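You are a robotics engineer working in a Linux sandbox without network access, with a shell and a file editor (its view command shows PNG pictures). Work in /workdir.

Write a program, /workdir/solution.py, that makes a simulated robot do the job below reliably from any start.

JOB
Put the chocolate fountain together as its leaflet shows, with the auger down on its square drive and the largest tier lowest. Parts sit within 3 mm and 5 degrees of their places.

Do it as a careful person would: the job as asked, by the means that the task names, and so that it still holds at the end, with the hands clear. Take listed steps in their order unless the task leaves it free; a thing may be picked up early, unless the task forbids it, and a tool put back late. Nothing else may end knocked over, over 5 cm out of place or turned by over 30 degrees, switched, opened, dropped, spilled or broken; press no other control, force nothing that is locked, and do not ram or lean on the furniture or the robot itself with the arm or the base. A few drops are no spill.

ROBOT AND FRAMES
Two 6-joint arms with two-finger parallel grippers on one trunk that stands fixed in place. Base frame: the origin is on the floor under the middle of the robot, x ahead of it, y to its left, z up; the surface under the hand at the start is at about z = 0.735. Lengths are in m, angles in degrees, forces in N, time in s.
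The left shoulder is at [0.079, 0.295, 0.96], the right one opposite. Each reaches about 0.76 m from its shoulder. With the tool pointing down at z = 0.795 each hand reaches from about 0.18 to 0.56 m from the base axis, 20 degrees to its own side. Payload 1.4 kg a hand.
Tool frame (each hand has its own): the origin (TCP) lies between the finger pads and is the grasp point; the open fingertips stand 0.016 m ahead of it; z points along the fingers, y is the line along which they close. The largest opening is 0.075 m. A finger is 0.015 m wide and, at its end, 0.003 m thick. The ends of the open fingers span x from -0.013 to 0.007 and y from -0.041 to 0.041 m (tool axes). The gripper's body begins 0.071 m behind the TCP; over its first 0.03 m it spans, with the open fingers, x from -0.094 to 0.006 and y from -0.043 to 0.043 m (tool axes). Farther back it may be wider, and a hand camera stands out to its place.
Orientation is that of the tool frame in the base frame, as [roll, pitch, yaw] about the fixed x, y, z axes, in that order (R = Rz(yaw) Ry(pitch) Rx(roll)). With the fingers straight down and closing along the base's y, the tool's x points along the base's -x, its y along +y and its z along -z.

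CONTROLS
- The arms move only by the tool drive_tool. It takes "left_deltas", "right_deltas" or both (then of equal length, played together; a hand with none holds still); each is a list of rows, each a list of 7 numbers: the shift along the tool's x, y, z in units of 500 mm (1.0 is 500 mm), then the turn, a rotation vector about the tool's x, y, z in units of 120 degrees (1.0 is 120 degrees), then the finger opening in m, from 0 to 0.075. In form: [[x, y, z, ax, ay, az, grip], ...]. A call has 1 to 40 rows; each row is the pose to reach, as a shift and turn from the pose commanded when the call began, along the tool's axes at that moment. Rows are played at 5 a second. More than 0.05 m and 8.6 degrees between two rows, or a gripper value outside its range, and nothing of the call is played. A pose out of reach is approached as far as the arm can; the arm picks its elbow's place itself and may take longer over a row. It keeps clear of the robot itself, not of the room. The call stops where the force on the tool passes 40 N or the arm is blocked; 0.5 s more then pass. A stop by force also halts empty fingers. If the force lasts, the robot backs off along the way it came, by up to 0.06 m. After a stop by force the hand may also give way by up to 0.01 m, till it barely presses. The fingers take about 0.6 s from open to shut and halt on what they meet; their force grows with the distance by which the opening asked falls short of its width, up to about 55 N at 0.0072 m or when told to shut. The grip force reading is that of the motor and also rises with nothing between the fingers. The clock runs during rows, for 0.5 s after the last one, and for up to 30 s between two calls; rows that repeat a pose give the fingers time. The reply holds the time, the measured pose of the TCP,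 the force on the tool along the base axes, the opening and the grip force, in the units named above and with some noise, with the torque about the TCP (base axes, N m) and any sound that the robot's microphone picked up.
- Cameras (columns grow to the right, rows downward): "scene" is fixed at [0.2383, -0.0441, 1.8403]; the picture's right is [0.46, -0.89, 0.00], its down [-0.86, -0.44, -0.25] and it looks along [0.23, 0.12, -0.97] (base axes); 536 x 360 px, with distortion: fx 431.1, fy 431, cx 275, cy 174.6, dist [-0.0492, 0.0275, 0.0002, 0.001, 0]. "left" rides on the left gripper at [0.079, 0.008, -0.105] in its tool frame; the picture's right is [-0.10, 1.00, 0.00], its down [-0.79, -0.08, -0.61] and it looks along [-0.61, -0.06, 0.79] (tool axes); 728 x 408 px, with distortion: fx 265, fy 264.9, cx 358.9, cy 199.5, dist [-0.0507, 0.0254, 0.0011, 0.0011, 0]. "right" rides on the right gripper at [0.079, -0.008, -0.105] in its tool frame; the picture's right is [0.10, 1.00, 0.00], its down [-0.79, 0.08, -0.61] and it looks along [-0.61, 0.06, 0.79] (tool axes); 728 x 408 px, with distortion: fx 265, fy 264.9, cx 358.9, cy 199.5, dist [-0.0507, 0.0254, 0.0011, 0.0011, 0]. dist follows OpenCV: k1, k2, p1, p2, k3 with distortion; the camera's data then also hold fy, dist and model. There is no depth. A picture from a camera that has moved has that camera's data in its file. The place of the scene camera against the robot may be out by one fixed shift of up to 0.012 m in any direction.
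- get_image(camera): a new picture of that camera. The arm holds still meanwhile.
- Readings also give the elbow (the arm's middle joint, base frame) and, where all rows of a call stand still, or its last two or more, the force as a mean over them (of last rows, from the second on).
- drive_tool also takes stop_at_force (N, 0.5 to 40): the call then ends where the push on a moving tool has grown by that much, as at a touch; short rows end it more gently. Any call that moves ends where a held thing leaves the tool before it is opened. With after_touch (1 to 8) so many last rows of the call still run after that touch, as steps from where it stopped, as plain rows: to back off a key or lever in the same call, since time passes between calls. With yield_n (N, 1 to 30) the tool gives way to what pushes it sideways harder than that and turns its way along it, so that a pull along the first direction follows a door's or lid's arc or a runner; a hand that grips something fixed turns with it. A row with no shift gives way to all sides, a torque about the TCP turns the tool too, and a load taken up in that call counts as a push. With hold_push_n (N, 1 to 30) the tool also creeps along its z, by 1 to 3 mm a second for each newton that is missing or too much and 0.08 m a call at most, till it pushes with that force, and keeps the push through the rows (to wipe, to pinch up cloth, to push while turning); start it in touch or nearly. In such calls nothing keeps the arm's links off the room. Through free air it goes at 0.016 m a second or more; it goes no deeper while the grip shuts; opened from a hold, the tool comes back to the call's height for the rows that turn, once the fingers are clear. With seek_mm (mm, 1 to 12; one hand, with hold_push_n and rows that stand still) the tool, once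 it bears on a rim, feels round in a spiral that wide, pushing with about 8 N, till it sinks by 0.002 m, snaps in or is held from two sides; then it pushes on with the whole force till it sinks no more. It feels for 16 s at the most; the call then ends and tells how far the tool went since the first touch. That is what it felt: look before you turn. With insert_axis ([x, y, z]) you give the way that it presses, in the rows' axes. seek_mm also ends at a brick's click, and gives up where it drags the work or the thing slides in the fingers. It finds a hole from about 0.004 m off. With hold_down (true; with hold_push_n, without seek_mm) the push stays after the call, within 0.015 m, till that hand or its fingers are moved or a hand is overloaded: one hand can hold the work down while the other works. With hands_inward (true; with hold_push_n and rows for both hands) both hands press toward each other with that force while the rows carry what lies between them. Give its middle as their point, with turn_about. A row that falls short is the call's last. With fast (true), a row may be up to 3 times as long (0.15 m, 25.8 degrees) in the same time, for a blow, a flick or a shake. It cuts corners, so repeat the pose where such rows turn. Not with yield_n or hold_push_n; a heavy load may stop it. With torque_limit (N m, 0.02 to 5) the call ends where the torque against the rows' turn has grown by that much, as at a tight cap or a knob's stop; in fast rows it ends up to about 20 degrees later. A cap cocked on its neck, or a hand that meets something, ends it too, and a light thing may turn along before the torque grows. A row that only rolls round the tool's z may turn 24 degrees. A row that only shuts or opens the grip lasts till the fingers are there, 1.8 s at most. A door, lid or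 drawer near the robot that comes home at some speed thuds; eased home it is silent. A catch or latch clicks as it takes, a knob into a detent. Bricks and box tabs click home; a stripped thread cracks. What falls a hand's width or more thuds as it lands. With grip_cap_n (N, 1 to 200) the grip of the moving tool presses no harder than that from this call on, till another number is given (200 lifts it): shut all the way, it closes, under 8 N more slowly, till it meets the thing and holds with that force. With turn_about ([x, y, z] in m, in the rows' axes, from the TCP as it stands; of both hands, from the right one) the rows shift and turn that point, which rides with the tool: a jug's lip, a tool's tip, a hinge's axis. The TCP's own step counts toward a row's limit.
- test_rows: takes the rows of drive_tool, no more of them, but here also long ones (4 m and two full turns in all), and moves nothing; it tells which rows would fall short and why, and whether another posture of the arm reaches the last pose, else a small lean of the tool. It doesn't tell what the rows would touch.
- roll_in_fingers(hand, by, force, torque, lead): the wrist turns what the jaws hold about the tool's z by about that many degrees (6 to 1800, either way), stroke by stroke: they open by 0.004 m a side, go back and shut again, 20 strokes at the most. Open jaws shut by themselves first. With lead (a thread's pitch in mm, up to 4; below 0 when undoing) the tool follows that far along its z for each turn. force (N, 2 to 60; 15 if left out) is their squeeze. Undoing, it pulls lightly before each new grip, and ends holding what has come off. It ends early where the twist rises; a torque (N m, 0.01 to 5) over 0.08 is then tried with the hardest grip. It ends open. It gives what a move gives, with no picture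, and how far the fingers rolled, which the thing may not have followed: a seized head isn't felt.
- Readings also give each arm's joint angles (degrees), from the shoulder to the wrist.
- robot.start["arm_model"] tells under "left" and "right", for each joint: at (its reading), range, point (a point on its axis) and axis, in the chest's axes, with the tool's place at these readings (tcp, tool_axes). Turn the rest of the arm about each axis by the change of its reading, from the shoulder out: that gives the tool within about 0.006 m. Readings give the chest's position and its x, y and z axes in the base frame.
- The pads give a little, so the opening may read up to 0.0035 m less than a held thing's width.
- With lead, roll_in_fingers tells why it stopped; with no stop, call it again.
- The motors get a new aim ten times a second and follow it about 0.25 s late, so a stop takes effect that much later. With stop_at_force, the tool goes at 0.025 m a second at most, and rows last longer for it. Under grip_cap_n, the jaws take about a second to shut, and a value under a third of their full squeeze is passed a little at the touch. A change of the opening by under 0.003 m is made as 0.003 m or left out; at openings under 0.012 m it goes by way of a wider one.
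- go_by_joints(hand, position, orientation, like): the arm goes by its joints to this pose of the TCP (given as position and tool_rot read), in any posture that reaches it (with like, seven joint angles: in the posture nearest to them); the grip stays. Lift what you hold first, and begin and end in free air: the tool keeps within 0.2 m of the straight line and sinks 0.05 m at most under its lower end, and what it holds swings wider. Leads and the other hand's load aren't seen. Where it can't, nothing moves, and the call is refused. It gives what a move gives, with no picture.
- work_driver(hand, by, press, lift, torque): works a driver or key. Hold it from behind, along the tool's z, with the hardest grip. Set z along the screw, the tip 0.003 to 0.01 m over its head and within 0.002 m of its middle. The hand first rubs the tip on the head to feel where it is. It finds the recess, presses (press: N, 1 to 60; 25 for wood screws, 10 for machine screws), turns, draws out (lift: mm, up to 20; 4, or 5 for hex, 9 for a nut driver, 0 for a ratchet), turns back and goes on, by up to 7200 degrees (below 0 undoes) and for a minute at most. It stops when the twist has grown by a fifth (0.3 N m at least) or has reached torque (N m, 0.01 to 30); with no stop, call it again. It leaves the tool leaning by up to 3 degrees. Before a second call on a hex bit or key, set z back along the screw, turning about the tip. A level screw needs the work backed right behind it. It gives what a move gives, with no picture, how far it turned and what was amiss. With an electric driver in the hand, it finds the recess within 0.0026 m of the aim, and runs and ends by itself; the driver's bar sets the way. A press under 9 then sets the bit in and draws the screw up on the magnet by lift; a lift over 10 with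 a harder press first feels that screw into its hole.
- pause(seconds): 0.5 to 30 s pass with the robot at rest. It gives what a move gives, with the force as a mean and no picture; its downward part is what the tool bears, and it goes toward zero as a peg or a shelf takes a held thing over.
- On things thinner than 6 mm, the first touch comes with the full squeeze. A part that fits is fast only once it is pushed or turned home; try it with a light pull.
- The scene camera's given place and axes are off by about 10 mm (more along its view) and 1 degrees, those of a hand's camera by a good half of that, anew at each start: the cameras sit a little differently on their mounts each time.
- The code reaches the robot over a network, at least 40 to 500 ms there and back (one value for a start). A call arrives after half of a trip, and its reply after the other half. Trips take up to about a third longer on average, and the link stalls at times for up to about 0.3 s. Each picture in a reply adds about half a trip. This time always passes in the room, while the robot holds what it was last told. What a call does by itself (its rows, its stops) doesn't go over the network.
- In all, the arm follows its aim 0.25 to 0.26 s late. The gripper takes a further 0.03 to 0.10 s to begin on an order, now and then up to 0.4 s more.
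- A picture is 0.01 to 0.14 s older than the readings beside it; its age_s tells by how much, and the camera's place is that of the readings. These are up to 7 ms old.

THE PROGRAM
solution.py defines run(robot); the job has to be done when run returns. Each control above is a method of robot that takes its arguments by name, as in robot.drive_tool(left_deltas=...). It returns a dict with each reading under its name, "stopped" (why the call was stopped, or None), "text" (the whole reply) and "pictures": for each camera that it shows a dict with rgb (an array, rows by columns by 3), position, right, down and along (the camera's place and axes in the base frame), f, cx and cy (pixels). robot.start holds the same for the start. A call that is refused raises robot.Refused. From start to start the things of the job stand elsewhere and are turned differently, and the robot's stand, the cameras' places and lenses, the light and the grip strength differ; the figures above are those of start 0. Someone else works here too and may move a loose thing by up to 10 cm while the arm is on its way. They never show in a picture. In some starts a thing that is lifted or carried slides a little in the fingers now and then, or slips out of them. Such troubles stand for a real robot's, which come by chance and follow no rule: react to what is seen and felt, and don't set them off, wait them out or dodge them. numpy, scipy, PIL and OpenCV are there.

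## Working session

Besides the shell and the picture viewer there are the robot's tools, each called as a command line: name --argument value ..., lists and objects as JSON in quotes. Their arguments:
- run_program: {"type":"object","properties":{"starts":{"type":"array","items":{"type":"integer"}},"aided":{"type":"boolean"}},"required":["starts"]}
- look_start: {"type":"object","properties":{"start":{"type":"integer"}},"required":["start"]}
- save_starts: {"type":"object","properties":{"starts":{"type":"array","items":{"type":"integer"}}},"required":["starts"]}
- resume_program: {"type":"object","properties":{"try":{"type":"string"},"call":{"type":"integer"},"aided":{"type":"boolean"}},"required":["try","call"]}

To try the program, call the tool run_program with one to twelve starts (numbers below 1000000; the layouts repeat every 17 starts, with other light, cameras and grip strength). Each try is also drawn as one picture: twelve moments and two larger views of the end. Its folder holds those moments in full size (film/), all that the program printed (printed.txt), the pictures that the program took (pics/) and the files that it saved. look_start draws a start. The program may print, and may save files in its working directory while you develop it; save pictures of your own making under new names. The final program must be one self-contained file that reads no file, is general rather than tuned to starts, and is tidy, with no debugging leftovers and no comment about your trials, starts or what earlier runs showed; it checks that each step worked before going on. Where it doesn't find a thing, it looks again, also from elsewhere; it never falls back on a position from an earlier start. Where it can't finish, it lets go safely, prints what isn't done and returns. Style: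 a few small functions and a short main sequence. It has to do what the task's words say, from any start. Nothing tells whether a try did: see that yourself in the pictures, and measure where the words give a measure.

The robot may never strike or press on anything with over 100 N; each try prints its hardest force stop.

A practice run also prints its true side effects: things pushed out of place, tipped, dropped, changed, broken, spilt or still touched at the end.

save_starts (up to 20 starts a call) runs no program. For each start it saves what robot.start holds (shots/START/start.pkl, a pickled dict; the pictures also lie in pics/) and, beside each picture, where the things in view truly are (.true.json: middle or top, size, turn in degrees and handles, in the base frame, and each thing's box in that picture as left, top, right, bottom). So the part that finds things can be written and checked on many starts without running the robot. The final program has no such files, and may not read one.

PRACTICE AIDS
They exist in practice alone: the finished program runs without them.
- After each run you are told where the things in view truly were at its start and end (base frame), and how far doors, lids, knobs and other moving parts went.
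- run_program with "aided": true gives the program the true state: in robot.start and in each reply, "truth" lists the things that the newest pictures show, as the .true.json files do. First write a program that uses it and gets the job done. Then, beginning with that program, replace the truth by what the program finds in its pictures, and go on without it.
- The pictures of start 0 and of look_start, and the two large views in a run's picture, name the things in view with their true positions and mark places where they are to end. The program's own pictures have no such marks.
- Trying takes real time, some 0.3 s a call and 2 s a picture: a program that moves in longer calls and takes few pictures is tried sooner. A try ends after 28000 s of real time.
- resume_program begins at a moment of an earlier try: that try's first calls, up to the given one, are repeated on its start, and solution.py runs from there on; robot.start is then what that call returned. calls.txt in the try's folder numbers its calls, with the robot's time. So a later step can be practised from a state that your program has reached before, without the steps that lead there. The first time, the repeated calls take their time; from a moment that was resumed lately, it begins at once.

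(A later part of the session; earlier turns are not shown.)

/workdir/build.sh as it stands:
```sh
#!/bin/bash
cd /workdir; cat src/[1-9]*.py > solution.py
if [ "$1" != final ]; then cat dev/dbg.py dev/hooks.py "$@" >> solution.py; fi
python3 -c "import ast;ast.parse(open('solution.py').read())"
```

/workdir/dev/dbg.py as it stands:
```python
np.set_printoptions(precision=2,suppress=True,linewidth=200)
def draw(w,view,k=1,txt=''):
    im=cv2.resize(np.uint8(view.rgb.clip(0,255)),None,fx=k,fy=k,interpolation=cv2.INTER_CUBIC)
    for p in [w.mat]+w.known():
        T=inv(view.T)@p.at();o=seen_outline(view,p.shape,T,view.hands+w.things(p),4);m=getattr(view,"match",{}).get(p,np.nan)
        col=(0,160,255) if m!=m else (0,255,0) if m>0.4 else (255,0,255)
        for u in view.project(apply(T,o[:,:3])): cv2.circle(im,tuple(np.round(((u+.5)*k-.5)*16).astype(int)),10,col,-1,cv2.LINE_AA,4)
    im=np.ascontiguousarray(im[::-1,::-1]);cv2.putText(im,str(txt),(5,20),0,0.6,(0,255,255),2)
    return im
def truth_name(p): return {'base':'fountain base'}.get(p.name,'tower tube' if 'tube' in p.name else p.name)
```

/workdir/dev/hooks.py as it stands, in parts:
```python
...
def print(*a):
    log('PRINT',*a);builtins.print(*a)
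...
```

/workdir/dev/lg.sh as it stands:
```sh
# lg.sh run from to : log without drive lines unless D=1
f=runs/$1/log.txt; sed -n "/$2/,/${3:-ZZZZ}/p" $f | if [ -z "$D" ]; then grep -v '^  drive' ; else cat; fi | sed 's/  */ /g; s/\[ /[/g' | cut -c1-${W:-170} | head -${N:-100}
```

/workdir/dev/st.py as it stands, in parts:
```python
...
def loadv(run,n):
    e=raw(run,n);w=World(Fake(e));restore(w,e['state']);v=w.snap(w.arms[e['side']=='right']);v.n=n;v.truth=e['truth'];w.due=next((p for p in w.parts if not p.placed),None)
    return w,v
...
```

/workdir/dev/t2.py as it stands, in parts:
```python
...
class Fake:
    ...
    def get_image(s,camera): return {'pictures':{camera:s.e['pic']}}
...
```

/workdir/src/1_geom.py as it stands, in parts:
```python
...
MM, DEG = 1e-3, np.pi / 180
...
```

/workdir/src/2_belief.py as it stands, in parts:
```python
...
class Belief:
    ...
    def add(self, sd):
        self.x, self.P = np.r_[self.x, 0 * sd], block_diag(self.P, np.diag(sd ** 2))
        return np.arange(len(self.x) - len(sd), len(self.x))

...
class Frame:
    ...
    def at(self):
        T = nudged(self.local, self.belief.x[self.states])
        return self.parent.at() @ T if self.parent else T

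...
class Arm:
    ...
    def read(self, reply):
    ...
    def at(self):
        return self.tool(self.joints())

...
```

```bash
cd /workdir && export OMP_NUM_THREADS=1 OPENBLAS_NUM_THREADS=1; cat dev/st.py; cat > dev/bel.py <<'E'
import sys,glob
exec(open('dev/st.py').read())
for d in sorted(glob.glob('runs/%s_*'%sys.argv[1])):
    n=int(sorted(glob.glob(d+'/v*.pkl'))[-1][-7:-4]);w,v=loadv(d[5:],n)
    print(d[5:],'base',(w.base.at()[:3,3]/MM).round(1),(w.base.at()[:2,2]/DEG).round(2),*['%s%s'%(p.name[:5],((p.at()-w.base.at())[:2,3]/MM).round(1)) for p in w.parts[1:]])
E
python3 dev/bel.py 023 | sed 's/  */ /g; s/\[ /[/g'; D=1 N=70 bash dev/lg.sh 023_start134 "PICK crown"
```

```text
# loads a recorded state: w,v=loadv(run,n)
import sys,pickle,os,glob
exec(''.join(open(f).read() for f in sorted(glob.glob(os.environ.get("SRC","src")+'/[1-9]*.py')))+open('dev/dbg.py').read()+open('dev/mock.py').read())
h=open('dev/hooks.py').read();exec(h[h.index('def frames_of'):h.index('def rel(')])
sys.path.insert(0,'dev');from show import sheet
class Fake:
    Refused=Mock.Refused
    def __init__(s,e): s.start=e['read'];s.e=e
    def get_image(s,camera): return {'pictures':{camera:s.e['pic']}}
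def raw(run,n): return pickle.load(open('runs/%s/v%03d.pkl'%(run,n),'rb'))
def loadv(run,n):
    e=raw(run,n);w=World(Fake(e));restore(w,e['state']);v=w.snap(w.arms[e['side']=='right']);v.n=n;v.truth=e['truth'];w.due=next((p for p in w.parts if not p.placed),None)
    return w,v
def settrunk(w,run):
    tb=[t for n in range(10) for t in raw(run,n)['truth'] if t['name']=='fountain board'][0]
    w.trunk=w.mat.at()@inv(pose((*tb['centre'][:2],BOARD),UP*(tb['yaw']+90)*DEG))
023_start128 base [375.2 -82.1 747.2] [0.01 0.02] basin[-0.8 -0.1] auger[-0.2 -0.4] lower[-0.5 -0.1] large[-0.2 -0.5] middl[-0.3 -0.7] mediu[0.2 -0.2] upper[-0.1 -0.7] small[0.6 -0.4] crown[-0. -0.7]
023_start133 base [380.9 20.9 747.1] [-0.01 -0.01] basin[0.2 0.6] auger[0.2 -0.2] lower[0.7 0.3] large[1. -0.3] middl[0.5 0. ] mediu[-0.2 -0.3] upper[-0.4 -0.6] small[-0.8 -1.1] crown[-1.5 -1.2]
023_start134 base [487.4 -23.1 747. ] [0.03 -0. ] basin[-0.4 0. ] auger[0. -0.2] lower[-0.4 0.8] large[-0. 1.] middl[-0.2 0.3] mediu[0.1 0.7] upper[-0.2 0.4] small[-1. 0.1] crown[-1.1 1.2]
PICK crown c374 rt1403
PLAN crown c374 rt1405
 = plan ('right', 'tilts', [45, 45], 'q', [array([15., 33., 126., -24., 86., -3.]), array([33., 21., 86., 29., 90., 1.])], 'cost 1.7', '')
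 drive l t714/1408 [300 438 1058] e [0.2 -1.9 -2.1] L [0. 0. 0.] F [0 -1 -2] g74.9/0 
 drive r t718/1411 [487 -177 835] e [0.8 0.2 2.9] L [0. 0. 0.] F [1 0 1] g74.6/0 
 look 125 r c377 base:82 basi:64 lowe:95 larg:83 medi:38 smal:37 crow:74 mat:99 d [0.7 0.5 0.6]
 drive r t721/1414 [486 -178 785] e [-0.4 0.1 0.9] L [0. 0. 0.] F [0 1 0] g74.6/0 
 look 126 r c379 base:78 basi:76 larg:57 medi:48 crow:89 mat:94 d [0.3 -0.1 0.3]
 drive r t724/1417 [486 -178 772] e [-0.7 0.7 0.7] L [0. 0. 0.] F [0 -1 0] g74.6/0 
 drive r t725/1420 [486 -179 772] e L [0. 0. 0.] F [0 0 1] g54.5/58 
 look 127 r c382 base:59 larg:52 crow:71 mat:95 d [0.1 -0.5 -0.1] crown@[5.5 -153.9 -221.9] t[-0.2 -0.6] dh[-0.2 0.2 0.2 0.6 -0.2]
 drive r t728/1426 [483 -180 827] e [-2.8 -0.7 -5.3] L [0. 0. 0.] F [-1 0 -1] g54.5/59 T[487 -178 814]/1 
 look 128 r c384 base:81 basi:70 lowe:97 larg:82 medi:59 smal:74 crow:69 mat:92 d [0.1 0. 0.1] crown@[3.9 -154.8 -167.2] t[0.6 -0.2] dh[0.3 0.1 0. -0. 0. ]
CARRY right c384 rt1427
PLAN crown c384 rt1427
 = plan ('right', 'tilts', [44, 45], 'q', [array([15., 23., 124., -11., 86., -3.]), array([33., 21., 86., 29., 91., 1.])], 'cost 0.7', '')
 drive r t733/1432 [479 -26 1016] e [-1. 0.5 -4. ] L [0. 0. 0.] F [1 1 0] g54.5/59 crown@[-1.4 0.4 54.1] t[0.6 -0. ] T[485 -24 1003]/1 
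SET_DOWN right c385 rt1432
 drive l t736/1436 [425 79 1044] e [0.1 1.3 0.6] L [0. 0. 0.] F [0 0 1] g74.9/0 T[485 -24 1003]/1 
 look 129 r c387 uppe:49 smal:81 crow:76 mat:99 d [0.2 -0.9 0.2] crown@[0.2 -0.3 22.4] t[0.5 0.1] dh[-0. -0. 0. -0.1 -0. ]
 look 130 l c388 medi:63 uppe:64 smal:72 crow:57 mat:100 d [0.5 0.5 0.2] crown@[-0.3 -0.6 22.6] t[0.5 0. ] dh[-0.1 -0. 0.1 0. -0. ]
DESCEND right c388 rt1439
 drive r t740/1442 [480 -28 1014] e [0.6 -1. -2.3] L [0. 0. 0.] F [0 0 -1] g54.5/59 crown@[0.2 -1.2 20.3] t[0. 0.] T[484 -23 1001]/1 
 drive r t742/1445 [480 -27 1015] e [0.1 -0.5 -1.4] L [-0.2 0.4 0.3] F [1 1 -1] g54.5/59 crown@[-0.2 -0.7 21.1] t[-0.1 -0. ] T[484 -23 1001]/1 
 drive r t745/1447 [478 -28 1009] e [-0.3 -0.7 -2.3] L [-0.2 0.4 0.3] F [0 0 0] g54.5/59 crown@[-1.5 -1.3 15.2] t[0. 0.2] T[483 -24 996]/1 
 drive r t747/1449 [478 -27 1005] e [-0.5 -0.3 -1.5] L [-0.2 0.4 0.3] F [0 1 -1] g54.5/59 crown@[-1.5 -0.5 11. ] t[-0.1 -0. ] T[483 -24 991]/1 
 drive r t749/1453 [479 -26 1003] e [0.1 1.2 0.9] L [-0.2 0.4 0.3] F [1 2 0] g54.5/59 crown@[-0.6 1. 8.5] t[-0.4 -0.1] T[484 -23 989]/0 
 drive r t751/1459 [479 -27 995] e [-0.7 0.2 0.8] L [-0.2 0.4 0.3] F [-1 0 0] g54.5/59 crown@[-0.4 -0.4 0.8] t[-0.2 -0.2] T[484 -23 981]/0 
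 look 131 r c395 medi:88 smal:74 crow:71 mat:99 d [-0.7 0.7 -0.3] crown@[-1.2 0.3 0.5] t[-0.1 -0.1] dh[-0.1 -0. 0. -0.1 0. ]
 look 132 l c396 medi:68 uppe:75 smal:67 crow:73 mat:100 d [0.1 0.1 -0. ] crown@[-1.4 0.2 0.5] t[-0.2 -0.1] dh[-0. -0. 0. 0. -0.1]
 TRUTH crown (0.484, -0.023, 0.981) 0 0
 drive r t754/1467 [479 -26 995] e L [-0.2 0.4 0.3] F [1 0 0] g74.9/0 
 look 133 r c398 medi:90 smal:73 crow:68 mat:99 d [0.5 -1.1 -0.3]
 drive r t757/1471 [424 -62 1036] e [2.8 1.5 0.1] L [-0.2 0.4 0.3] F [0 1 0] g74.9/0 
 look 134 r c400 medi:83 smal:77 crow:70 mat:98 d [0.6 -0.5 0.8]
 look 135 l c401 medi:66 uppe:73 smal:68 crow:73 mat:99 d [0.1 0. 0. ]
 = set_down crown@[-1. 0.7 0.4] t[-0.4 -0.5]
WITHDRAW c401 rt1474
 drive l t762/1477 [301 437 1059] e [1.4 -3. -1.5] L [0. 0. 0.] F [0 1 0] g74.9/0 
 drive r t766/1479 [301 -440 1057] e [0.8 0.1 -3.1] L [0. 0. 0.] F [1 0 0] g74.9/0 
PRINT The fountain is complete.
```

```bash
cd /workdir && grep -n "PRINT" runs/023_start133/log.txt; D=1 N=48 W=200 bash dev/lg.sh 023_start133 "PICK lower tube"
```

```text
129:PRINT lower tube: no clear way was found
513:PRINT The fountain is complete.
PICK lower tube c87 rt265
PLAN lower tube c87 rt267
 = plan ('left', 'tilts', [63, 63], 'q', [array([46., 23., 164., -67., 69., -11.]), array([37., 10., 145., -37., 78., -6.])], 'cost 3.9', '')
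 drive r t190/272 [298 -440 1060] e [-2.2 0.4 -0.3] L [0. 0. 0.] F [-2 1 -2] g75.1/0 
 drive l t193/275 [259 23 860] e [2.4 -1.8 2. ] L [0. 0. 0.] F [0 -1 2] g55.7/0 
 look 35 l c90 base:83 basi:81 auge:66 lowe:94 larg:87 medi:91 smal:68 mat:99 d [-0.7 -0.4 -0.4]
 drive l t196/279 [258 25 812] e [0.9 -0.2 2. ] L [0. 0. 0.] F [0 0 0] g55.7/0 
 look 36 l c92 base:65 basi:89 auge:73 lowe:84 larg:89 medi:77 smal:95 mat:78 d [0.3 0.3 0.7]
 drive l t199/283 [258 26 799] e [0.8 0.7 0.7] L [0. 0. 0.] F [0 0 1] g55.7/0 
 drive l t200/285 [258 26 799] e L [0. 0. 0.] F [-1 -1 1] g31.3/52 
 look 37 l c95 base:70 basi:87 auge:76 lowe:86 larg:93 medi:80 d [-0.3 0.1 -0.3] lower tube@[-120.6 -5.2 -71.8] t[0.9 0.3] dh[0.4 -0.2 0.7 -0.3 0.8]
 drive l t203/291 [258 27 856] e [0.3 0.5 -2.1] L [0. 0. 0.] F [-2 1 -1] g31.3/52 T[263 12 835]/2 
 look 38 l c97 base:92 basi:78 auge:77 lowe:91 larg:90 medi:88 smal:66 mat:99 d [-0.7 -0.3 -0.3] lower tube@[-121.2 -5.1 -14.2] t[1.3 0.2] dh[0.1 -0.3 0. -0.2 0. ]
CARRY left c97 rt293
PLAN lower tube c97 rt293
 = plan ('left', 'tilts', [62, 63], 'q', [array([45., -1., 162., -40., 68., -12.]), array([37., 10., 146., -37., 79., -6.])], 'cost 0.9', '')
PRINT lower tube: no clear way was found
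 drive l t210/310 [255 28 913] e [-1.8 1.2 -3.2] L [0. 0. 0.] F [0 1 -1] g31.3/52 T[262 14 891]/2 
 look 39 l c99 basi:78 auge:62 lowe:89 larg:88 medi:89 smal:84 mat:100 d [0.8 0.5 -0.1] lower tube@[-122.3 -3.5 42.4] t[1.4 0.2] dh[0.1 -0.2 0. -0. -0. ]
CARRY left c99 rt312
PLAN lower tube c99 rt312
 = plan ('left', 'tilts', [62, 62], 'q', [array([45., -17., 155., -18., 68., -12.]), array([37., 10., 146., -37., 79., -6.])], 'cost 0.9', '')
 drive l t214/318 [374 30 1049] e [0. 0.1 2.9] L [0. 0. 0.] F [0 0 1] g31.3/52 lower tube@[-0.1 0.4 189. ] t[-0.1 0.5] T[384 15 1028]/1 
SET_DOWN left c100 rt318
 drive r t218/323 [273 -75 960] e [-0.7 0.6 1.1] L [0. 0. 0.] F [1 0 2] g75.1/0 T[384 15 1028]/1 
 look 40 l c102 auge:90 lowe:88 d [-0.5 -0.3 -0.2] lower tube@[-0.3 -0. 178.5] t[0.1 0.5] dh[-0.1 0.1 -0. 0.1 0.1]
 look 41 r c103 base:96 basi:73 auge:75 lowe:75 midd:80 mat:98 d [0.4 -0.1 0.2] lower tube@[-0.3 0.1 178.8] t[0.1 0.4] dh[0. 0. 0. 0. -0.]
DESCEND left c103 rt326
 drive l t221/330 [375 33 1048] e [1.6 1. -1.2] L [0. 0. 0.] F [0 0 0] g31.3/52 lower tube@[1. 2.9 177.6] t[0.2 0.1] T[385 17 1026]/0 
 drive l t224/334 [373 33 1048] e [-0.3 1. -1.5] L [-0.5 -0.4 0.1] F [0 0 -1] g31.3/52 lower tube@[-0.9 3.2 177.2] t[0.1 -0.2] T[384 19 1026]/0 
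 drive l t226/337 [374 32 1049] e [0.7 0.1 -0.2] L [-0.3 -0.9 0.3] F [-1 0 -1] g31.3/52 lower tube@[0.3 2.1 178.6] t[0. -0.] T[385 17 1028]/0 
 drive l t228/341 [373 32 1044] e [-0.2 0.3 -0.3] L [-0.3 -0.9 0.3] F [-1 1 -1] g31.3/52 lower tube@[-0.9 2.2 173.5] t[0. 0.1] T[384 17 1023]/0 
 drive l t230/345 [373 31 1040] e [-0.4 -0.1 0.7] L [-0.3 -0.9 0.3] F [0 1 -1] g31.3/52 lower tube@[-0.9 1.6 169.6] t[-0. 0.2] T[384 17 1019]/0 
 drive l t233/349 [373 31 1035] e [-0.1 -0.4 1. ] L [-0.3 -0.9 0.3] F [0 1 0] g31.3/52 lower tube@[-0.2 1.6 164.8] t[-0.2 0. ] T[384 17 1015]/0 
 drive l t235/353 [374 31 1027] e [0.1 -0.8 3. ] L [-0.3 -0.9 0.3] F [-1 1 1] g31.3/52 lower tube@[-0. 1.2 156.8] t[-0.2 0.2] T[384 16 1006]/0 
 drive l t237/356 [372 31 1009] e [-1. -0.8 3.1] L [-0.3 -0.9 0.3] F [1 0 0] g31.3/52 lower tube@[-1.3 1.3 139.1] t[-0.2 0.4] T[383 17 988]/0 
 drive l t240/360 [374 31 1005] e [0.3 -1.4 1.9] L [-0.3 -0.9 0.3] F [0 -1 0] g31.3/52 lower tube@[0.3 1.1 135. ] t[-0.1 0.3] T[384 16 984]/0 
 look 42 l c113 auge:77 lowe:89 larg:72 mat:100 d [-0.2 0.1 -0.4] lower tube@[-0.3 1. 134.5] t[0.2 0.4] dh[-0.3 -0.1 -0. -0. 0.3]
 look 43 r c114 base:96 basi:74 auge:71 lowe:82 midd:86 mat:98 d [0. 0. -0.] lower tube@[0.2 0.4 134.6] t[0.1 0.5] dh[0.1 -0.4 -0. -0.1 -0. ]
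DESCEND left c114 rt364
 drive l t243/369 [373 32 1003] e [-0.5 -0.4 -1.5] L [-0.3 -0.9 0.3] F [0 0 -1] g31.3/52 lower tube@[-1. 1.7 133. ] t[0.2 -0. ] T[384 18 982]/0 
 drive l t245/373 [374 32 1001] e [0.2 0. 0.6] L [-0.3 -0.9 0.3] F [0 -1 0] g31.3/51 lower tube@[0.3 2. 130.2] t[-0.2 0.2] T[384 17 980]/0 
 drive l t248/376 [374 30 995] e [0.4 -0.9 0.4] L [-0.3 -0.9 0.3] F [-1 0 0] g31.3/52 lower tube@[0.2 0.3 125. ] t[-0. 0.] T[385 17 975]/0 
 drive l t250/380 [374 31 991] e [0.3 0.3 1.4] L [-0.3 -0.9 0.3] F [1 0 0] g31.3/51 lower tube@[0.4 0.6 121.1] t[-0.3 0.2] T[385 17 971]/1 
 drive l t252/384 [373 30 982] e [-0.4 -0.3 2.3] L [-0.3 -0.9 0.3] F [-1 1 1] g31.3/52 lower tube@[-0.5 -0.3 112. ] t[-0.2 0.3] T[384 16 961]/1 
 drive l t254/387 [373 29 962] e [-0.5 -1. 0.3] L [-0.3 -0.9 0.3] F [0 0 1] g31.3/52 lower tube@[-0.7 -0.8 91.9] t[0.1 0.1] T[384 15 942]/0 
 drive l t257/391 [375 30 946] e [1.3 -0.9 1.8] L [-0.3 -0.9 0.3] F [0 0 0] g31.3/52 lower tube@[1.6 -0.4 75.6] t[-0.2 0.2] T[385 14 925]/1 
 drive l t259/395 [374 30 930] e [0.4 -1.1 1.4] L [-0.3 -0.9 0.3] F [2 0 1] g31.3/52 lower tube@[-0.1 -0.4 59.3] t[-0. 0.2] T[385 15 909]/0 
```

```bash
cd /workdir && ./build.sh final && cmp solution.py bak/final021.py && echo "final build in place"
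```

```text
final build in place
```

run_program --starts '[146,147,148,149,150,151,152,153,154,155,156,157]'

```text
start 146: the program ran to its end; ended at 728 s after 392 calls; force stops 0; side effects: none; picture: runs/024_start146/film.png
truly, at the start (base frame, m): fountain base middle [0.483, -0.025, 0.787], turned -89.0 degrees; tower tube middle [0.272, 0.401, 0.756], turned -172.0 degrees; basin middle [0.435, 0.295, 0.763], turned 74.0 degrees; tower tube middle [0.338, 0.081, 0.777], turned -89.0 degrees; auger middle [0.512, 0.1, 0.833], turned -89.0 degrees; medium tier middle [0.375, -0.196, 0.763], turned -89.0 degrees; large tier middle [0.502, -0.362, 0.763], turned 128.0 degrees; tower tube middle [0.438, 0.101, 0.777], turned -149.0 degrees; crown middle [0.296, -0.002, 0.759], turned -74.0 degrees; small tier middle [0.536, -0.17, 0.763], turned 141.0 degrees; fountain board middle [0.423, -0.026, 0.753], turned -89.0 degrees
truly, at the end (base frame, m): fountain base middle [0.483, -0.025, 0.787], turned -89.0 degrees; tower tube middle [0.484, -0.025, 0.949], turned 123.0 degrees; basin middle [0.483, -0.026, 0.813], turned 14.0 degrees; auger middle [0.483, -0.025, 0.895], turned -90.0 degrees; medium tier middle [0.482, -0.026, 0.903], turned -94.0 degrees; large tier middle [0.483, -0.025, 0.853], turned 134.0 degrees; crown middle [0.484, -0.025, 0.981], turned -123.0 degrees; small tier middle [0.484, -0.025, 0.953], turned 150.0 degrees
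The fountain is complete.

start 147: the program ran to its end; ended at 754 s after 389 calls; force stops 0; side effects: none; picture: runs/024_start147/film.png
truly, at the start (base frame, m): fountain base middle [0.435, 0.025, 0.787], turned -90.0 degrees; tower tube middle [0.365, 0.244, 0.777], turned -118.0 degrees; basin middle [0.415, 0.415, 0.761], turned -5.0 degrees; tower tube middle [0.281, 0.098, 0.777], turned 112.0 degrees; auger middle [0.465, 0.15, 0.833], turned -90.0 degrees; medium tier middle [0.476, -0.279, 0.763], turned 103.0 degrees; large tier middle [0.328, -0.333, 0.763], turned 169.0 degrees; tower tube middle [0.289, 0.279, 0.777], turned 84.0 degrees; crown middle [0.411, -0.119, 0.759], turned 14.0 degrees; small tier middle [0.265, -0.033, 0.763], turned -164.0 degrees; fountain board middle [0.375, 0.025, 0.753], turned -90.0 degrees; fountain leaflet middle [0.673, 0.019, 0.868], turned -92.0 degrees
truly, at the end (base frame, m): fountain base middle [0.435, 0.025, 0.787], turned -90.0 degrees; tower tube middle [0.435, 0.026, 0.949], turned -120.0 degrees; basin middle [0.435, 0.025, 0.813], turned -84.0 degrees; medium tier middle [0.435, 0.026, 0.903], turned 157.0 degrees; large tier middle [0.434, 0.025, 0.853], turned 158.0 degrees; tower tube middle [0.435, 0.025, 0.899], turned 110.0 degrees; crown middle [0.436, 0.026, 0.981], turned 36.0 degrees; small tier middle [0.435, 0.025, 0.953], turned -113.0 degrees
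The fountain is complete.

start 148: the program ran to its end; ended at 740 s after 398 calls; force stops 0; side effects: none; picture: runs/024_start148/film.png
truly, at the start (base frame, m): fountain base middle [0.432, 0.044, 0.787], turned -89.0 degrees; tower tube middle [0.269, 0.38, 0.777], turned -56.0 degrees; basin middle [0.434, 0.382, 0.763], turned -108.0 degrees; tower tube middle [0.259, 0.128, 0.777], turned -154.0 degrees; auger middle [0.46, 0.169, 0.833], turned -89.0 degrees; medium tier middle [0.31, -0.136, 0.763], turned -145.0 degrees; large tier middle [0.462, -0.313, 0.763], turned 111.0 degrees; tower tube middle [0.422, -0.087, 0.777], turned -133.0 degrees; crown middle [0.3, 0.005, 0.759], turned -53.0 degrees; small tier middle [0.289, -0.289, 0.763], turned 17.0 degrees; fountain board middle [0.372, 0.043, 0.753], turned -89.0 degrees; fountain leaflet middle [0.684, 0.049, 0.868], turned -87.0 degrees
truly, at the end (base frame, m): fountain base middle [0.432, 0.044, 0.787], turned -89.0 degrees; tower tube middle [0.432, 0.044, 0.949], turned 178.0 degrees; basin middle [0.432, 0.044, 0.813], turned 171.0 degrees; tower tube middle [0.432, 0.044, 0.899], turned -96.0 degrees; medium tier middle [0.431, 0.044, 0.903], turned -102.0 degrees; large tier middle [0.432, 0.044, 0.853], turned 141.0 degrees; crown middle [0.432, 0.045, 0.981], turned -75.0 degrees; small tier middle [0.432, 0.045, 0.953], turned 135.0 degrees
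The fountain is complete.

start 149: the program ran to its end; ended at 735 s after 390 calls; force stops 0; side effects: none; picture: runs/024_start149/film.png
truly, at the start (base frame, m): fountain base middle [0.431, -0.008, 0.787], turned -90.0 degrees; tower tube middle [0.241, 0.019, 0.777], turned -55.0 degrees; basin middle [0.441, 0.349, 0.763], turned 9.0 degrees; tower tube middle [0.411, 0.139, 0.777], turned 75.0 degrees; auger middle [0.462, 0.116, 0.833], turned -90.0 degrees; medium tier middle [0.283, -0.217, 0.763], turned 64.0 degrees; large tier middle [0.461, -0.363, 0.763], turned -81.0 degrees; tower tube middle [0.271, 0.109, 0.777], turned 151.0 degrees; crown middle [0.293, -0.065, 0.759], turned 161.0 degrees; small tier middle [0.253, -0.397, 0.761], turned -8.0 degrees; fountain board middle [0.371, -0.008, 0.753], turned -90.0 degrees
truly, at the end (base frame, m): fountain base middle [0.431, -0.008, 0.787], turned -90.0 degrees; basin middle [0.431, -0.008, 0.813], turned -61.0 degrees; tower tube middle [0.431, -0.008, 0.949], turned 58.0 degrees; medium tier middle [0.43, -0.008, 0.903], turned 22.0 degrees; large tier middle [0.431, -0.007, 0.853], turned -69.0 degrees; tower tube middle [0.43, -0.008, 0.899], turned -128.0 degrees; crown middle [0.431, -0.008, 0.981], turned 107.0 degrees; small tier middle [0.431, -0.008, 0.953], turned 146.0 degrees
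The fountain is complete.

start 150: the program ran to its end; ended at 951 s after 434 calls; force stops 0; side effects: none; picture: runs/024_start150/film.png
truly, at the start (base frame, m): fountain base middle [0.384, 0.014, 0.787], turned -90.0 degrees; tower tube middle [0.251, 0.391, 0.777], turned 165.0 degrees; basin middle [0.443, 0.342, 0.763], turned -177.0 degrees; tower tube middle [0.263, 0.012, 0.777], turned -116.0 degrees; auger middle [0.414, 0.139, 0.833], turned -90.0 degrees; medium tier middle [0.234, -0.161, 0.763], turned -27.0 degrees; large tier middle [0.476, -0.281, 0.763], turned -94.0 degrees; tower tube middle [0.202, 0.132, 0.777], turned 65.0 degrees; crown middle [0.418, -0.126, 0.759], turned -90.0 degrees; small tier middle [0.26, -0.356, 0.763], turned 124.0 degrees; fountain board middle [0.324, 0.015, 0.753], turned -90.0 degrees; fountain leaflet middle [0.644, 0.065, 0.868], turned -90.0 degrees
truly, at the end (base frame, m): fountain base middle [0.384, 0.014, 0.787], turned -90.0 degrees; tower tube middle [0.384, 0.015, 0.899], turned 20.0 degrees; basin middle [0.383, 0.015, 0.813], turned 141.0 degrees; tower tube middle [0.384, 0.015, 0.949], turned -128.0 degrees; medium tier middle [0.384, 0.015, 0.903], turned -84.0 degrees; large tier middle [0.383, 0.015, 0.853], turned -87.0 degrees; crown middle [0.383, 0.015, 0.981], turned -74.0 degrees; small tier middle [0.384, 0.015, 0.953], turned -101.0 degrees
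basin: it is no longer where it was
The fountain is complete.

start 151: the program ran to its end; ended at 790 s after 392 calls; force stops 0; side effects: none; picture: runs/024_start151/film.png
truly, at the start (base frame, m): fountain base middle [0.485, -0.025, 0.787], turned -90.0 degrees; tower tube middle [0.46, 0.093, 0.777], turned -46.0 degrees; basin middle [0.552, 0.301, 0.763], turned -93.0 degrees; tower tube middle [0.288, 0.035, 0.777], turned 69.0 degrees; auger middle [0.515, 0.1, 0.833], turned -90.0 degrees; medium tier middle [0.333, -0.248, 0.763], turned 127.0 degrees; large tier middle [0.563, -0.34, 0.763], turned 91.0 degrees; tower tube middle [0.296, 0.182, 0.777], turned -126.0 degrees; crown middle [0.49, -0.177, 0.759], turned -79.0 degrees; small tier middle [0.352, -0.081, 0.763], turned -92.0 degrees; fountain board middle [0.425, -0.025, 0.753], turned -90.0 degrees; fountain leaflet middle [0.717, -0.04, 0.868], turned -88.0 degrees
truly, at the end (base frame, m): fountain base middle [0.485, -0.025, 0.787], turned -90.0 degrees; tower tube middle [0.485, -0.025, 0.899], turned -34.0 degrees; basin middle [0.485, -0.025, 0.813], turned -153.0 degrees; medium tier middle [0.486, -0.025, 0.903], turned 89.0 degrees; large tier middle [0.485, -0.025, 0.853], turned 81.0 degrees; tower tube middle [0.486, -0.024, 0.949], turned -71.0 degrees; crown middle [0.486, -0.024, 0.981], turned -66.0 degrees; small tier middle [0.486, -0.024, 0.953], turned -97.0 degrees
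The fountain is complete.

start 152: the program ran to its end; ended at 936 s after 426 calls; force stops 0; side effects: none; picture: runs/024_start152/film.png
truly, at the start (base frame, m): fountain base middle [0.491, -0.133, 0.787], turned -178.0 degrees; tower tube middle [0.205, 0.318, 0.756], turned 176.0 degrees; basin middle [0.527, 0.224, 0.763], turned -38.0 degrees; tower tube middle [0.355, -0.191, 0.777], turned 18.0 degrees; auger middle [0.515, 0.0, 0.833], turned -90.0 degrees; medium tier middle [0.347, -0.324, 0.763], turned -155.0 degrees; large tier middle [0.517, -0.382, 0.763], turned 102.0 degrees; tower tube middle [0.468, 0.023, 0.777], turned 174.0 degrees; crown middle [0.52, -0.265, 0.759], turned -90.0 degrees; small tier middle [0.365, -0.52, 0.76], turned 120.0 degrees
truly, at the end (base frame, m): fountain base middle [0.491, -0.133, 0.787], turned -178.0 degrees; tower tube middle [0.491, -0.132, 0.949], turned -40.0 degrees; basin middle [0.491, -0.132, 0.813], turned -87.0 degrees; tower tube middle [0.491, -0.132, 0.899], turned 0.0 degrees; auger middle [0.491, -0.133, 0.895], turned -88.0 degrees; medium tier middle [0.491, -0.133, 0.903], turned -61.0 degrees; large tier middle [0.492, -0.132, 0.853], turned 57.0 degrees; crown middle [0.491, -0.133, 0.981], turned -125.0 degrees; small tier middle [0.491, -0.132, 0.953], turned -167.0 degrees
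The fountain is complete.

start 153: the program ran to its end; ended at 703 s after 384 calls; force stops 0; side effects: none; picture: runs/024_start153/film.png
truly, at the start (base frame, m): fountain base middle [0.53, 0.081, 0.787], turned -91.0 degrees; tower tube middle [0.489, 0.283, 0.777], turned -163.0 degrees; basin middle [0.571, 0.432, 0.763], turned 11.0 degrees; tower tube middle [0.564, 0.289, 0.777], turned 94.0 degrees; auger middle [0.562, 0.205, 0.833], turned -91.0 degrees; medium tier middle [0.363, 0.029, 0.763], turned 93.0 degrees; large tier middle [0.563, -0.281, 0.763], turned 157.0 degrees; tower tube middle [0.416, 0.204, 0.777], turned -156.0 degrees; crown middle [0.399, -0.199, 0.759], turned -15.0 degrees; small tier middle [0.374, -0.295, 0.763], turned 19.0 degrees; fountain board middle [0.47, 0.082, 0.753], turned -91.0 degrees
truly, at the end (base frame, m): fountain base middle [0.53, 0.081, 0.787], turned -91.0 degrees; tower tube middle [0.529, 0.081, 0.949], turned 168.0 degrees; basin middle [0.529, 0.081, 0.813], turned -75.0 degrees; auger middle [0.53, 0.081, 0.895], turned -91.0 degrees; medium tier middle [0.529, 0.081, 0.903], turned 123.0 degrees; large tier middle [0.529, 0.081, 0.853], turned 174.0 degrees; tower tube middle [0.53, 0.081, 0.899], turned -157.0 degrees; crown middle [0.529, 0.08, 0.981], turned 32.0 degrees; small tier middle [0.529, 0.081, 0.953], turned 6.0 degrees
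The fountain is complete.

start 154: the program ran to its end; ended at 784 s after 390 calls; force stops 0; side effects: none; picture: runs/024_start154/film.png
truly, at the start (base frame, m): fountain base middle [0.433, 0.007, 0.787], turned -89.0 degrees; tower tube middle [0.257, 0.284, 0.777], turned 150.0 degrees; basin middle [0.433, 0.378, 0.763], turned -82.0 degrees; tower tube middle [0.296, 0.148, 0.777], turned 5.0 degrees; auger middle [0.462, 0.132, 0.833], turned -89.0 degrees; medium tier middle [0.307, -0.147, 0.763], turned -21.0 degrees; large tier middle [0.535, -0.308, 0.763], turned 70.0 degrees; tower tube middle [0.45, 0.239, 0.777], turned 173.0 degrees; crown middle [0.437, -0.134, 0.759], turned 166.0 degrees; small tier middle [0.391, -0.29, 0.763], turned -104.0 degrees; fountain board middle [0.373, 0.006, 0.753], turned -89.0 degrees; fountain leaflet middle [0.699, 0.061, 0.868], turned -102.0 degrees
truly, at the end (base frame, m): fountain base middle [0.433, 0.007, 0.787], turned -89.0 degrees; tower tube middle [0.433, 0.008, 0.899], turned 169.0 degrees; basin middle [0.434, 0.007, 0.813], turned -158.0 degrees; medium tier middle [0.434, 0.008, 0.903], turned -75.0 degrees; large tier middle [0.433, 0.007, 0.853], turned 78.0 degrees; tower tube middle [0.433, 0.008, 0.949], turned 140.0 degrees; crown middle [0.432, 0.008, 0.981], turned 174.0 degrees; small tier middle [0.433, 0.008, 0.953], turned -56.0 degrees
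The fountain is complete.

start 155: the program ran to its end; ended at 951 s after 456 calls; force stops 0; side effects: none; picture: runs/024_start155/film.png
truly, at the start (base frame, m): fountain base middle [0.386, 0.03, 0.787], turned -90.0 degrees; tower tube middle [0.222, 0.17, 0.777], turned 77.0 degrees; basin middle [0.387, 0.305, 0.763], turned -90.0 degrees; tower tube middle [0.193, 0.051, 0.777], turned -19.0 degrees; auger middle [0.416, 0.155, 0.833], turned -90.0 degrees; medium tier middle [0.289, -0.156, 0.763], turned -91.0 degrees; large tier middle [0.399, -0.308, 0.763], turned -18.0 degrees; tower tube middle [0.34, 0.146, 0.777], turned 142.0 degrees; crown middle [0.39, -0.163, 0.759], turned -15.0 degrees; small tier middle [0.259, -0.27, 0.763], turned -90.0 degrees; fountain board middle [0.326, 0.03, 0.753], turned -90.0 degrees; fountain leaflet middle [0.622, 0.017, 0.868], turned -85.0 degrees
truly, at the end (base frame, m): fountain base middle [0.386, 0.03, 0.787], turned -90.0 degrees; tower tube middle [0.385, 0.029, 0.899], turned 130.0 degrees; basin middle [0.386, 0.03, 0.813], turned -131.0 degrees; medium tier middle [0.384, 0.029, 0.903], turned -152.0 degrees; large tier middle [0.386, 0.03, 0.853], turned -13.0 degrees; tower tube middle [0.384, 0.03, 0.949], turned 159.0 degrees; crown middle [0.383, 0.03, 0.981], turned 7.0 degrees; small tier middle [0.384, 0.03, 0.953], turned -119.0 degrees
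medium tier: it is no longer where it was
The fountain is complete.

start 156: the program ran to its end; ended at 874 s after 456 calls; force stops 0; side effects: none; picture: runs/024_start156/film.png
truly, at the start (base frame, m): fountain base middle [0.385, 0.025, 0.787], turned -90.0 degrees; tower tube middle [0.428, 0.211, 0.777], turned -169.0 degrees; basin middle [0.435, 0.369, 0.763], turned 135.0 degrees; tower tube middle [0.261, 0.471, 0.755], turned -12.0 degrees; auger middle [0.415, 0.15, 0.833], turned -90.0 degrees; medium tier middle [0.275, -0.145, 0.763], turned -90.0 degrees; large tier middle [0.435, -0.274, 0.763], turned 89.0 degrees; tower tube middle [0.347, 0.144, 0.777], turned 56.0 degrees; crown middle [0.255, 0.032, 0.759], turned -128.0 degrees; small tier middle [0.253, -0.295, 0.763], turned -54.0 degrees; fountain board middle [0.325, 0.025, 0.753], turned -90.0 degrees; fountain leaflet middle [0.641, -0.033, 0.868], turned -83.0 degrees
truly, at the end (base frame, m): fountain base middle [0.385, 0.025, 0.787], turned -90.0 degrees; tower tube middle [0.384, 0.026, 0.949], turned 177.0 degrees; basin middle [0.384, 0.025, 0.813], turned 65.0 degrees; tower tube middle [0.384, 0.025, 0.899], turned -129.0 degrees; medium tier middle [0.384, 0.025, 0.903], turned -137.0 degrees; large tier middle [0.385, 0.025, 0.853], turned 97.0 degrees; crown middle [0.385, 0.026, 0.981], turned -127.0 degrees; small tier middle [0.384, 0.026, 0.953], turned -13.0 degrees
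medium tier: it slipped out of the fingers
The fountain is complete.

start 157: the program ran to its end; ended at 825 s after 415 calls; force stops 0; side effects: none; picture: runs/024_start157/film.png
truly, at the start (base frame, m): fountain base middle [0.358, 0.018, 0.787], turned 176.0 degrees; tower tube middle [0.234, 0.336, 0.777], turned -16.0 degrees; basin middle [0.372, 0.354, 0.763], turned -79.0 degrees; tower tube middle [0.413, 0.193, 0.777], turned -22.0 degrees; auger middle [0.409, 0.131, 0.833], turned -90.0 degrees; medium tier middle [0.267, -0.163, 0.763], turned -90.0 degrees; large tier middle [0.396, -0.269, 0.763], turned -90.0 degrees; tower tube middle [0.192, 0.199, 0.777], turned -157.0 degrees; crown middle [0.393, -0.145, 0.759], turned 95.0 degrees; small tier middle [0.254, -0.354, 0.763], turned -157.0 degrees; fountain board middle [0.318, 0.006, 0.753], turned -90.0 degrees; fountain leaflet middle [0.642, -0.083, 0.868], turned -103.0 degrees
truly, at the end (base frame, m): fountain base middle [0.358, 0.018, 0.787], turned 176.0 degrees; basin middle [0.358, 0.018, 0.813], turned -149.0 degrees; tower tube middle [0.358, 0.018, 0.949], turned -25.0 degrees; medium tier middle [0.358, 0.018, 0.903], turned -134.0 degrees; large tier middle [0.358, 0.017, 0.853], turned -80.0 degrees; crown middle [0.359, 0.019, 0.981], turned 129.0 degrees; small tier middle [0.359, 0.019, 0.953], turned -2.0 degrees
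The fountain is complete.
```

```bash
cd /workdir && cmp solution.py bak/final021.py && echo same; ls runs/024_start155 | head; ls runs/024_start155/pics 2>/dev/null | tail -4; tail -32 runs/024_start155/calls.txt | tr '\n' ';'; echo; tail -28 runs/022_start134/calls.txt | tr '\n' ';'; echo; cat dev/mkresume.py; ls runs/023_start134 | wc -l
```

```text
same
calls.txt
film
film.png
pics
printed.txt
solution.py
502_right.json
502_right.png
503_left.json
503_left.png
425 890.4 s drive_tool;426 890.6 s get_image;427 891.4 s get_image;428 897.8 s drive_tool;429 900.7 s drive_tool;430 900.9 s get_image;431 903.8 s drive_tool;432 906.2 s drive_tool;433 906.4 s get_image;434 909.3 s drive_tool;435 911.0 s drive_tool;436 911.2 s get_image;437 914.0 s drive_tool;438 914.2 s get_image;439 919.3 s drive_tool;440 922.6 s drive_tool;441 922.9 s get_image;442 923.6 s get_image;443 926.5 s drive_tool;444 928.8 s drive_tool;445 931.2 s drive_tool;446 933.5 s drive_tool;447 935.9 s drive_tool;448 936.1 s get_image;449 936.9 s get_image;450 938.7 s drive_tool;451 938.9 s get_image;452 941.9 s drive_tool;453 942.2 s get_image;454 942.8 s get_image;455 946.4 s drive_tool;456 950.6 s drive_tool;
439 813.2 s get_image;440 813.7 s get_image;441 816.3 s drive_tool;442 818.5 s drive_tool;443 820.8 s drive_tool;444 823.0 s drive_tool;445 825.2 s drive_tool;446 827.5 s drive_tool;447 829.7 s drive_tool;448 829.8 s get_image;449 830.3 s get_image;450 833.0 s drive_tool;451 835.2 s drive_tool;452 837.5 s drive_tool;453 839.7 s drive_tool;454 842.0 s drive_tool;455 844.2 s drive_tool;456 846.4 s drive_tool;457 848.7 s drive_tool;458 848.8 s get_image;459 849.2 s get_image;460 850.7 s drive_tool;461 850.9 s get_image;462 853.9 s drive_tool;463 854.0 s get_image;464 854.4 s get_image;465 858.2 s drive_tool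;466 862.3 s drive_tool;
import sys,pickle,base64,zlib
e=pickle.load(open('runs/%s/v%03d.pkl'%(sys.argv[1],int(sys.argv[2])),'rb'));d=e['state']
open('tmp/state.py','w').write('import base64,zlib\nSTATE=pickle.loads(zlib.decompress(base64.b64decode(%r)))\n'%base64.b64encode(zlib.compress(pickle.dumps(d)))+'''def resumed(robot):
    w=World(robot);restore(w,STATE);DBG['calls']=STATE['calls'];DBG['n']=%d;return w
'''%(int(sys.argv[2])+1))
print('call',d['calls'])
269
```

```bash
cd /workdir && cat > solution.py <<'E'
def run(robot):
    seen=set()
    for c in ("left","right","scene"):
        for t in robot.get_image(camera=c).get("truth") or []:
            seen.add((t["centre"][2],t["name"][:8],tuple(t["centre"][:2]),t["tilt"]))
    print(sorted(seen)); print(robot.start["left_wrist_force"],robot.start["right_wrist_force"],robot.start["left_position"],robot.start["right_position"],robot.start["right_tool_rot"])
E
```

```text
(no output)
```

resume_program --try "024_start155" --call 442 --aided true

```text
start 155: the program ran to its end; ended at 925 s after 3 calls; force stops 0; side effects: cf crown is still touched; picture: runs/025_start155/film.png
truly, at the start (base frame, m): fountain base middle [0.386, 0.03, 0.787], turned -90.0 degrees; tower tube middle [0.222, 0.17, 0.777], turned 77.0 degrees; basin middle [0.387, 0.305, 0.763], turned -90.0 degrees; tower tube middle [0.193, 0.051, 0.777], turned -19.0 degrees; auger middle [0.416, 0.155, 0.833], turned -90.0 degrees; medium tier middle [0.289, -0.156, 0.763], turned -91.0 degrees; large tier middle [0.399, -0.308, 0.763], turned -18.0 degrees; tower tube middle [0.34, 0.146, 0.777], turned 142.0 degrees; crown middle [0.39, -0.163, 0.759], turned -15.0 degrees; small tier middle [0.259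, -0.27, 0.763], turned -90.0 degrees; fountain board middle [0.326, 0.03, 0.753], turned -90.0 degrees; fountain leaflet middle [0.622, 0.017, 0.868], turned -85.0 degrees
truly, at the end (base frame, m): fountain base middle [0.386, 0.03, 0.787], turned -90.0 degrees; tower tube middle [0.385, 0.029, 0.899], turned 130.0 degrees; basin middle [0.386, 0.03, 0.813], turned -131.0 degrees; auger middle [0.386, 0.03, 0.895], turned -90.0 degrees; medium tier middle [0.384, 0.029, 0.903], turned -152.0 degrees; large tier middle [0.386, 0.03, 0.853], turned -13.0 degrees; tower tube middle [0.384, 0.029, 0.949], turned 160.0 degrees; crown middle [0.385, 0.03, 1.007], turned 7.0 degrees; small tier middle [0.385, 0.029, 0.953], turned -118.0 degrees; fountain board middle [0.326, 0.03, 0.753], turned -90.0 degrees; fountain leaflet middle [0.622, 0.017, 0.868], turned -85.0 degrees
[(0.753, 'fountain', (0.326, 0.03), 0), (0.787, 'fountain', (0.386, 0.03), 0), (0.813, 'basin', (0.386, 0.03), 0), (0.849, 'tower tu', (0.385, 0.03), 0), (0.853, 'large ti', (0.386, 0.03), 0), (0.868, 'fountain', (0.622, 0.017), 0), (0.895, 'auger', (0.386, 0.03), 0), (0.899, 'tower tu', (0.385, 0.029), 0), (0.903, 'medium t', (0.384, 0.029), 0), (0.949, 'tower tu', (0.384, 0.029), 0), (0.953, 'small ti', (0.385, 0.029), 0), (1.007, 'crown', (0.385, 0.03), 0)]
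[0.7, -0.6, 0.4] [0.7, 1.2, 0.5] [0.2917, 0.1042, 1.0602] [0.3823, 0.0378, 1.0371] [-176.1, 39.1, -123.6]
```

resume_program --try "024_start155" --call 449 --aided true

```text
start 155: the program ran to its end; ended at 938 s after 3 calls; force stops 0; side effects: cf crown is still touched; picture: runs/026_start155/film.png
truly, at the start (base frame, m): fountain base middle [0.386, 0.03, 0.787], turned -90.0 degrees; tower tube middle [0.222, 0.17, 0.777], turned 77.0 degrees; basin middle [0.387, 0.305, 0.763], turned -90.0 degrees; tower tube middle [0.193, 0.051, 0.777], turned -19.0 degrees; auger middle [0.416, 0.155, 0.833], turned -90.0 degrees; medium tier middle [0.289, -0.156, 0.763], turned -91.0 degrees; large tier middle [0.399, -0.308, 0.763], turned -18.0 degrees; tower tube middle [0.34, 0.146, 0.777], turned 142.0 degrees; crown middle [0.39, -0.163, 0.759], turned -15.0 degrees; small tier middle [0.259, -0.27, 0.763], turned -90.0 degrees; fountain board middle [0.326, 0.03, 0.753], turned -90.0 degrees; fountain leaflet middle [0.622, 0.017, 0.868], turned -85.0 degrees
truly, at the end (base frame, m): fountain base middle [0.386, 0.03, 0.787], turned -90.0 degrees; tower tube middle [0.385, 0.029, 0.899], turned 130.0 degrees; basin middle [0.386, 0.03, 0.813], turned -131.0 degrees; medium tier middle [0.384, 0.029, 0.903], turned -152.0 degrees; large tier middle [0.386, 0.03, 0.853], turned -13.0 degrees; tower tube middle [0.384, 0.03, 0.949], turned 159.0 degrees; crown middle [0.383, 0.03, 0.981], turned 7.0 degrees; small tier middle [0.384, 0.03, 0.953], turned -119.0 degrees; fountain board middle [0.326, 0.03, 0.753], turned -90.0 degrees; fountain leaflet middle [0.622, 0.017, 0.868], turned -85.0 degrees
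[(0.753, 'fountain', (0.326, 0.03), 0), (0.787, 'fountain', (0.386, 0.03), 0), (0.813, 'basin', (0.386, 0.03), 0), (0.853, 'large ti', (0.386, 0.03), 0), (0.868, 'fountain', (0.622, 0.017), 0), (0.895, 'auger', (0.386, 0.03), 0), (0.899, 'tower tu', (0.385, 0.029), 0), (0.903, 'medium t', (0.384, 0.029), 0), (0.949, 'tower tu', (0.384, 0.03), 0), (0.953, 'small ti', (0.384, 0.03), 0), (0.981, 'crown', (0.383, 0.03), 0)]
[1.0, 0.6, 0.9] [0.4, 1.0, -0.5] [0.2916, 0.1041, 1.0602] [0.3806, 0.0365, 1.0107] [-175.6, 38.8, -123.1]
```

```bash
cd /workdir && cp bak/final021.py solution.py
```

```text
(no output)
```

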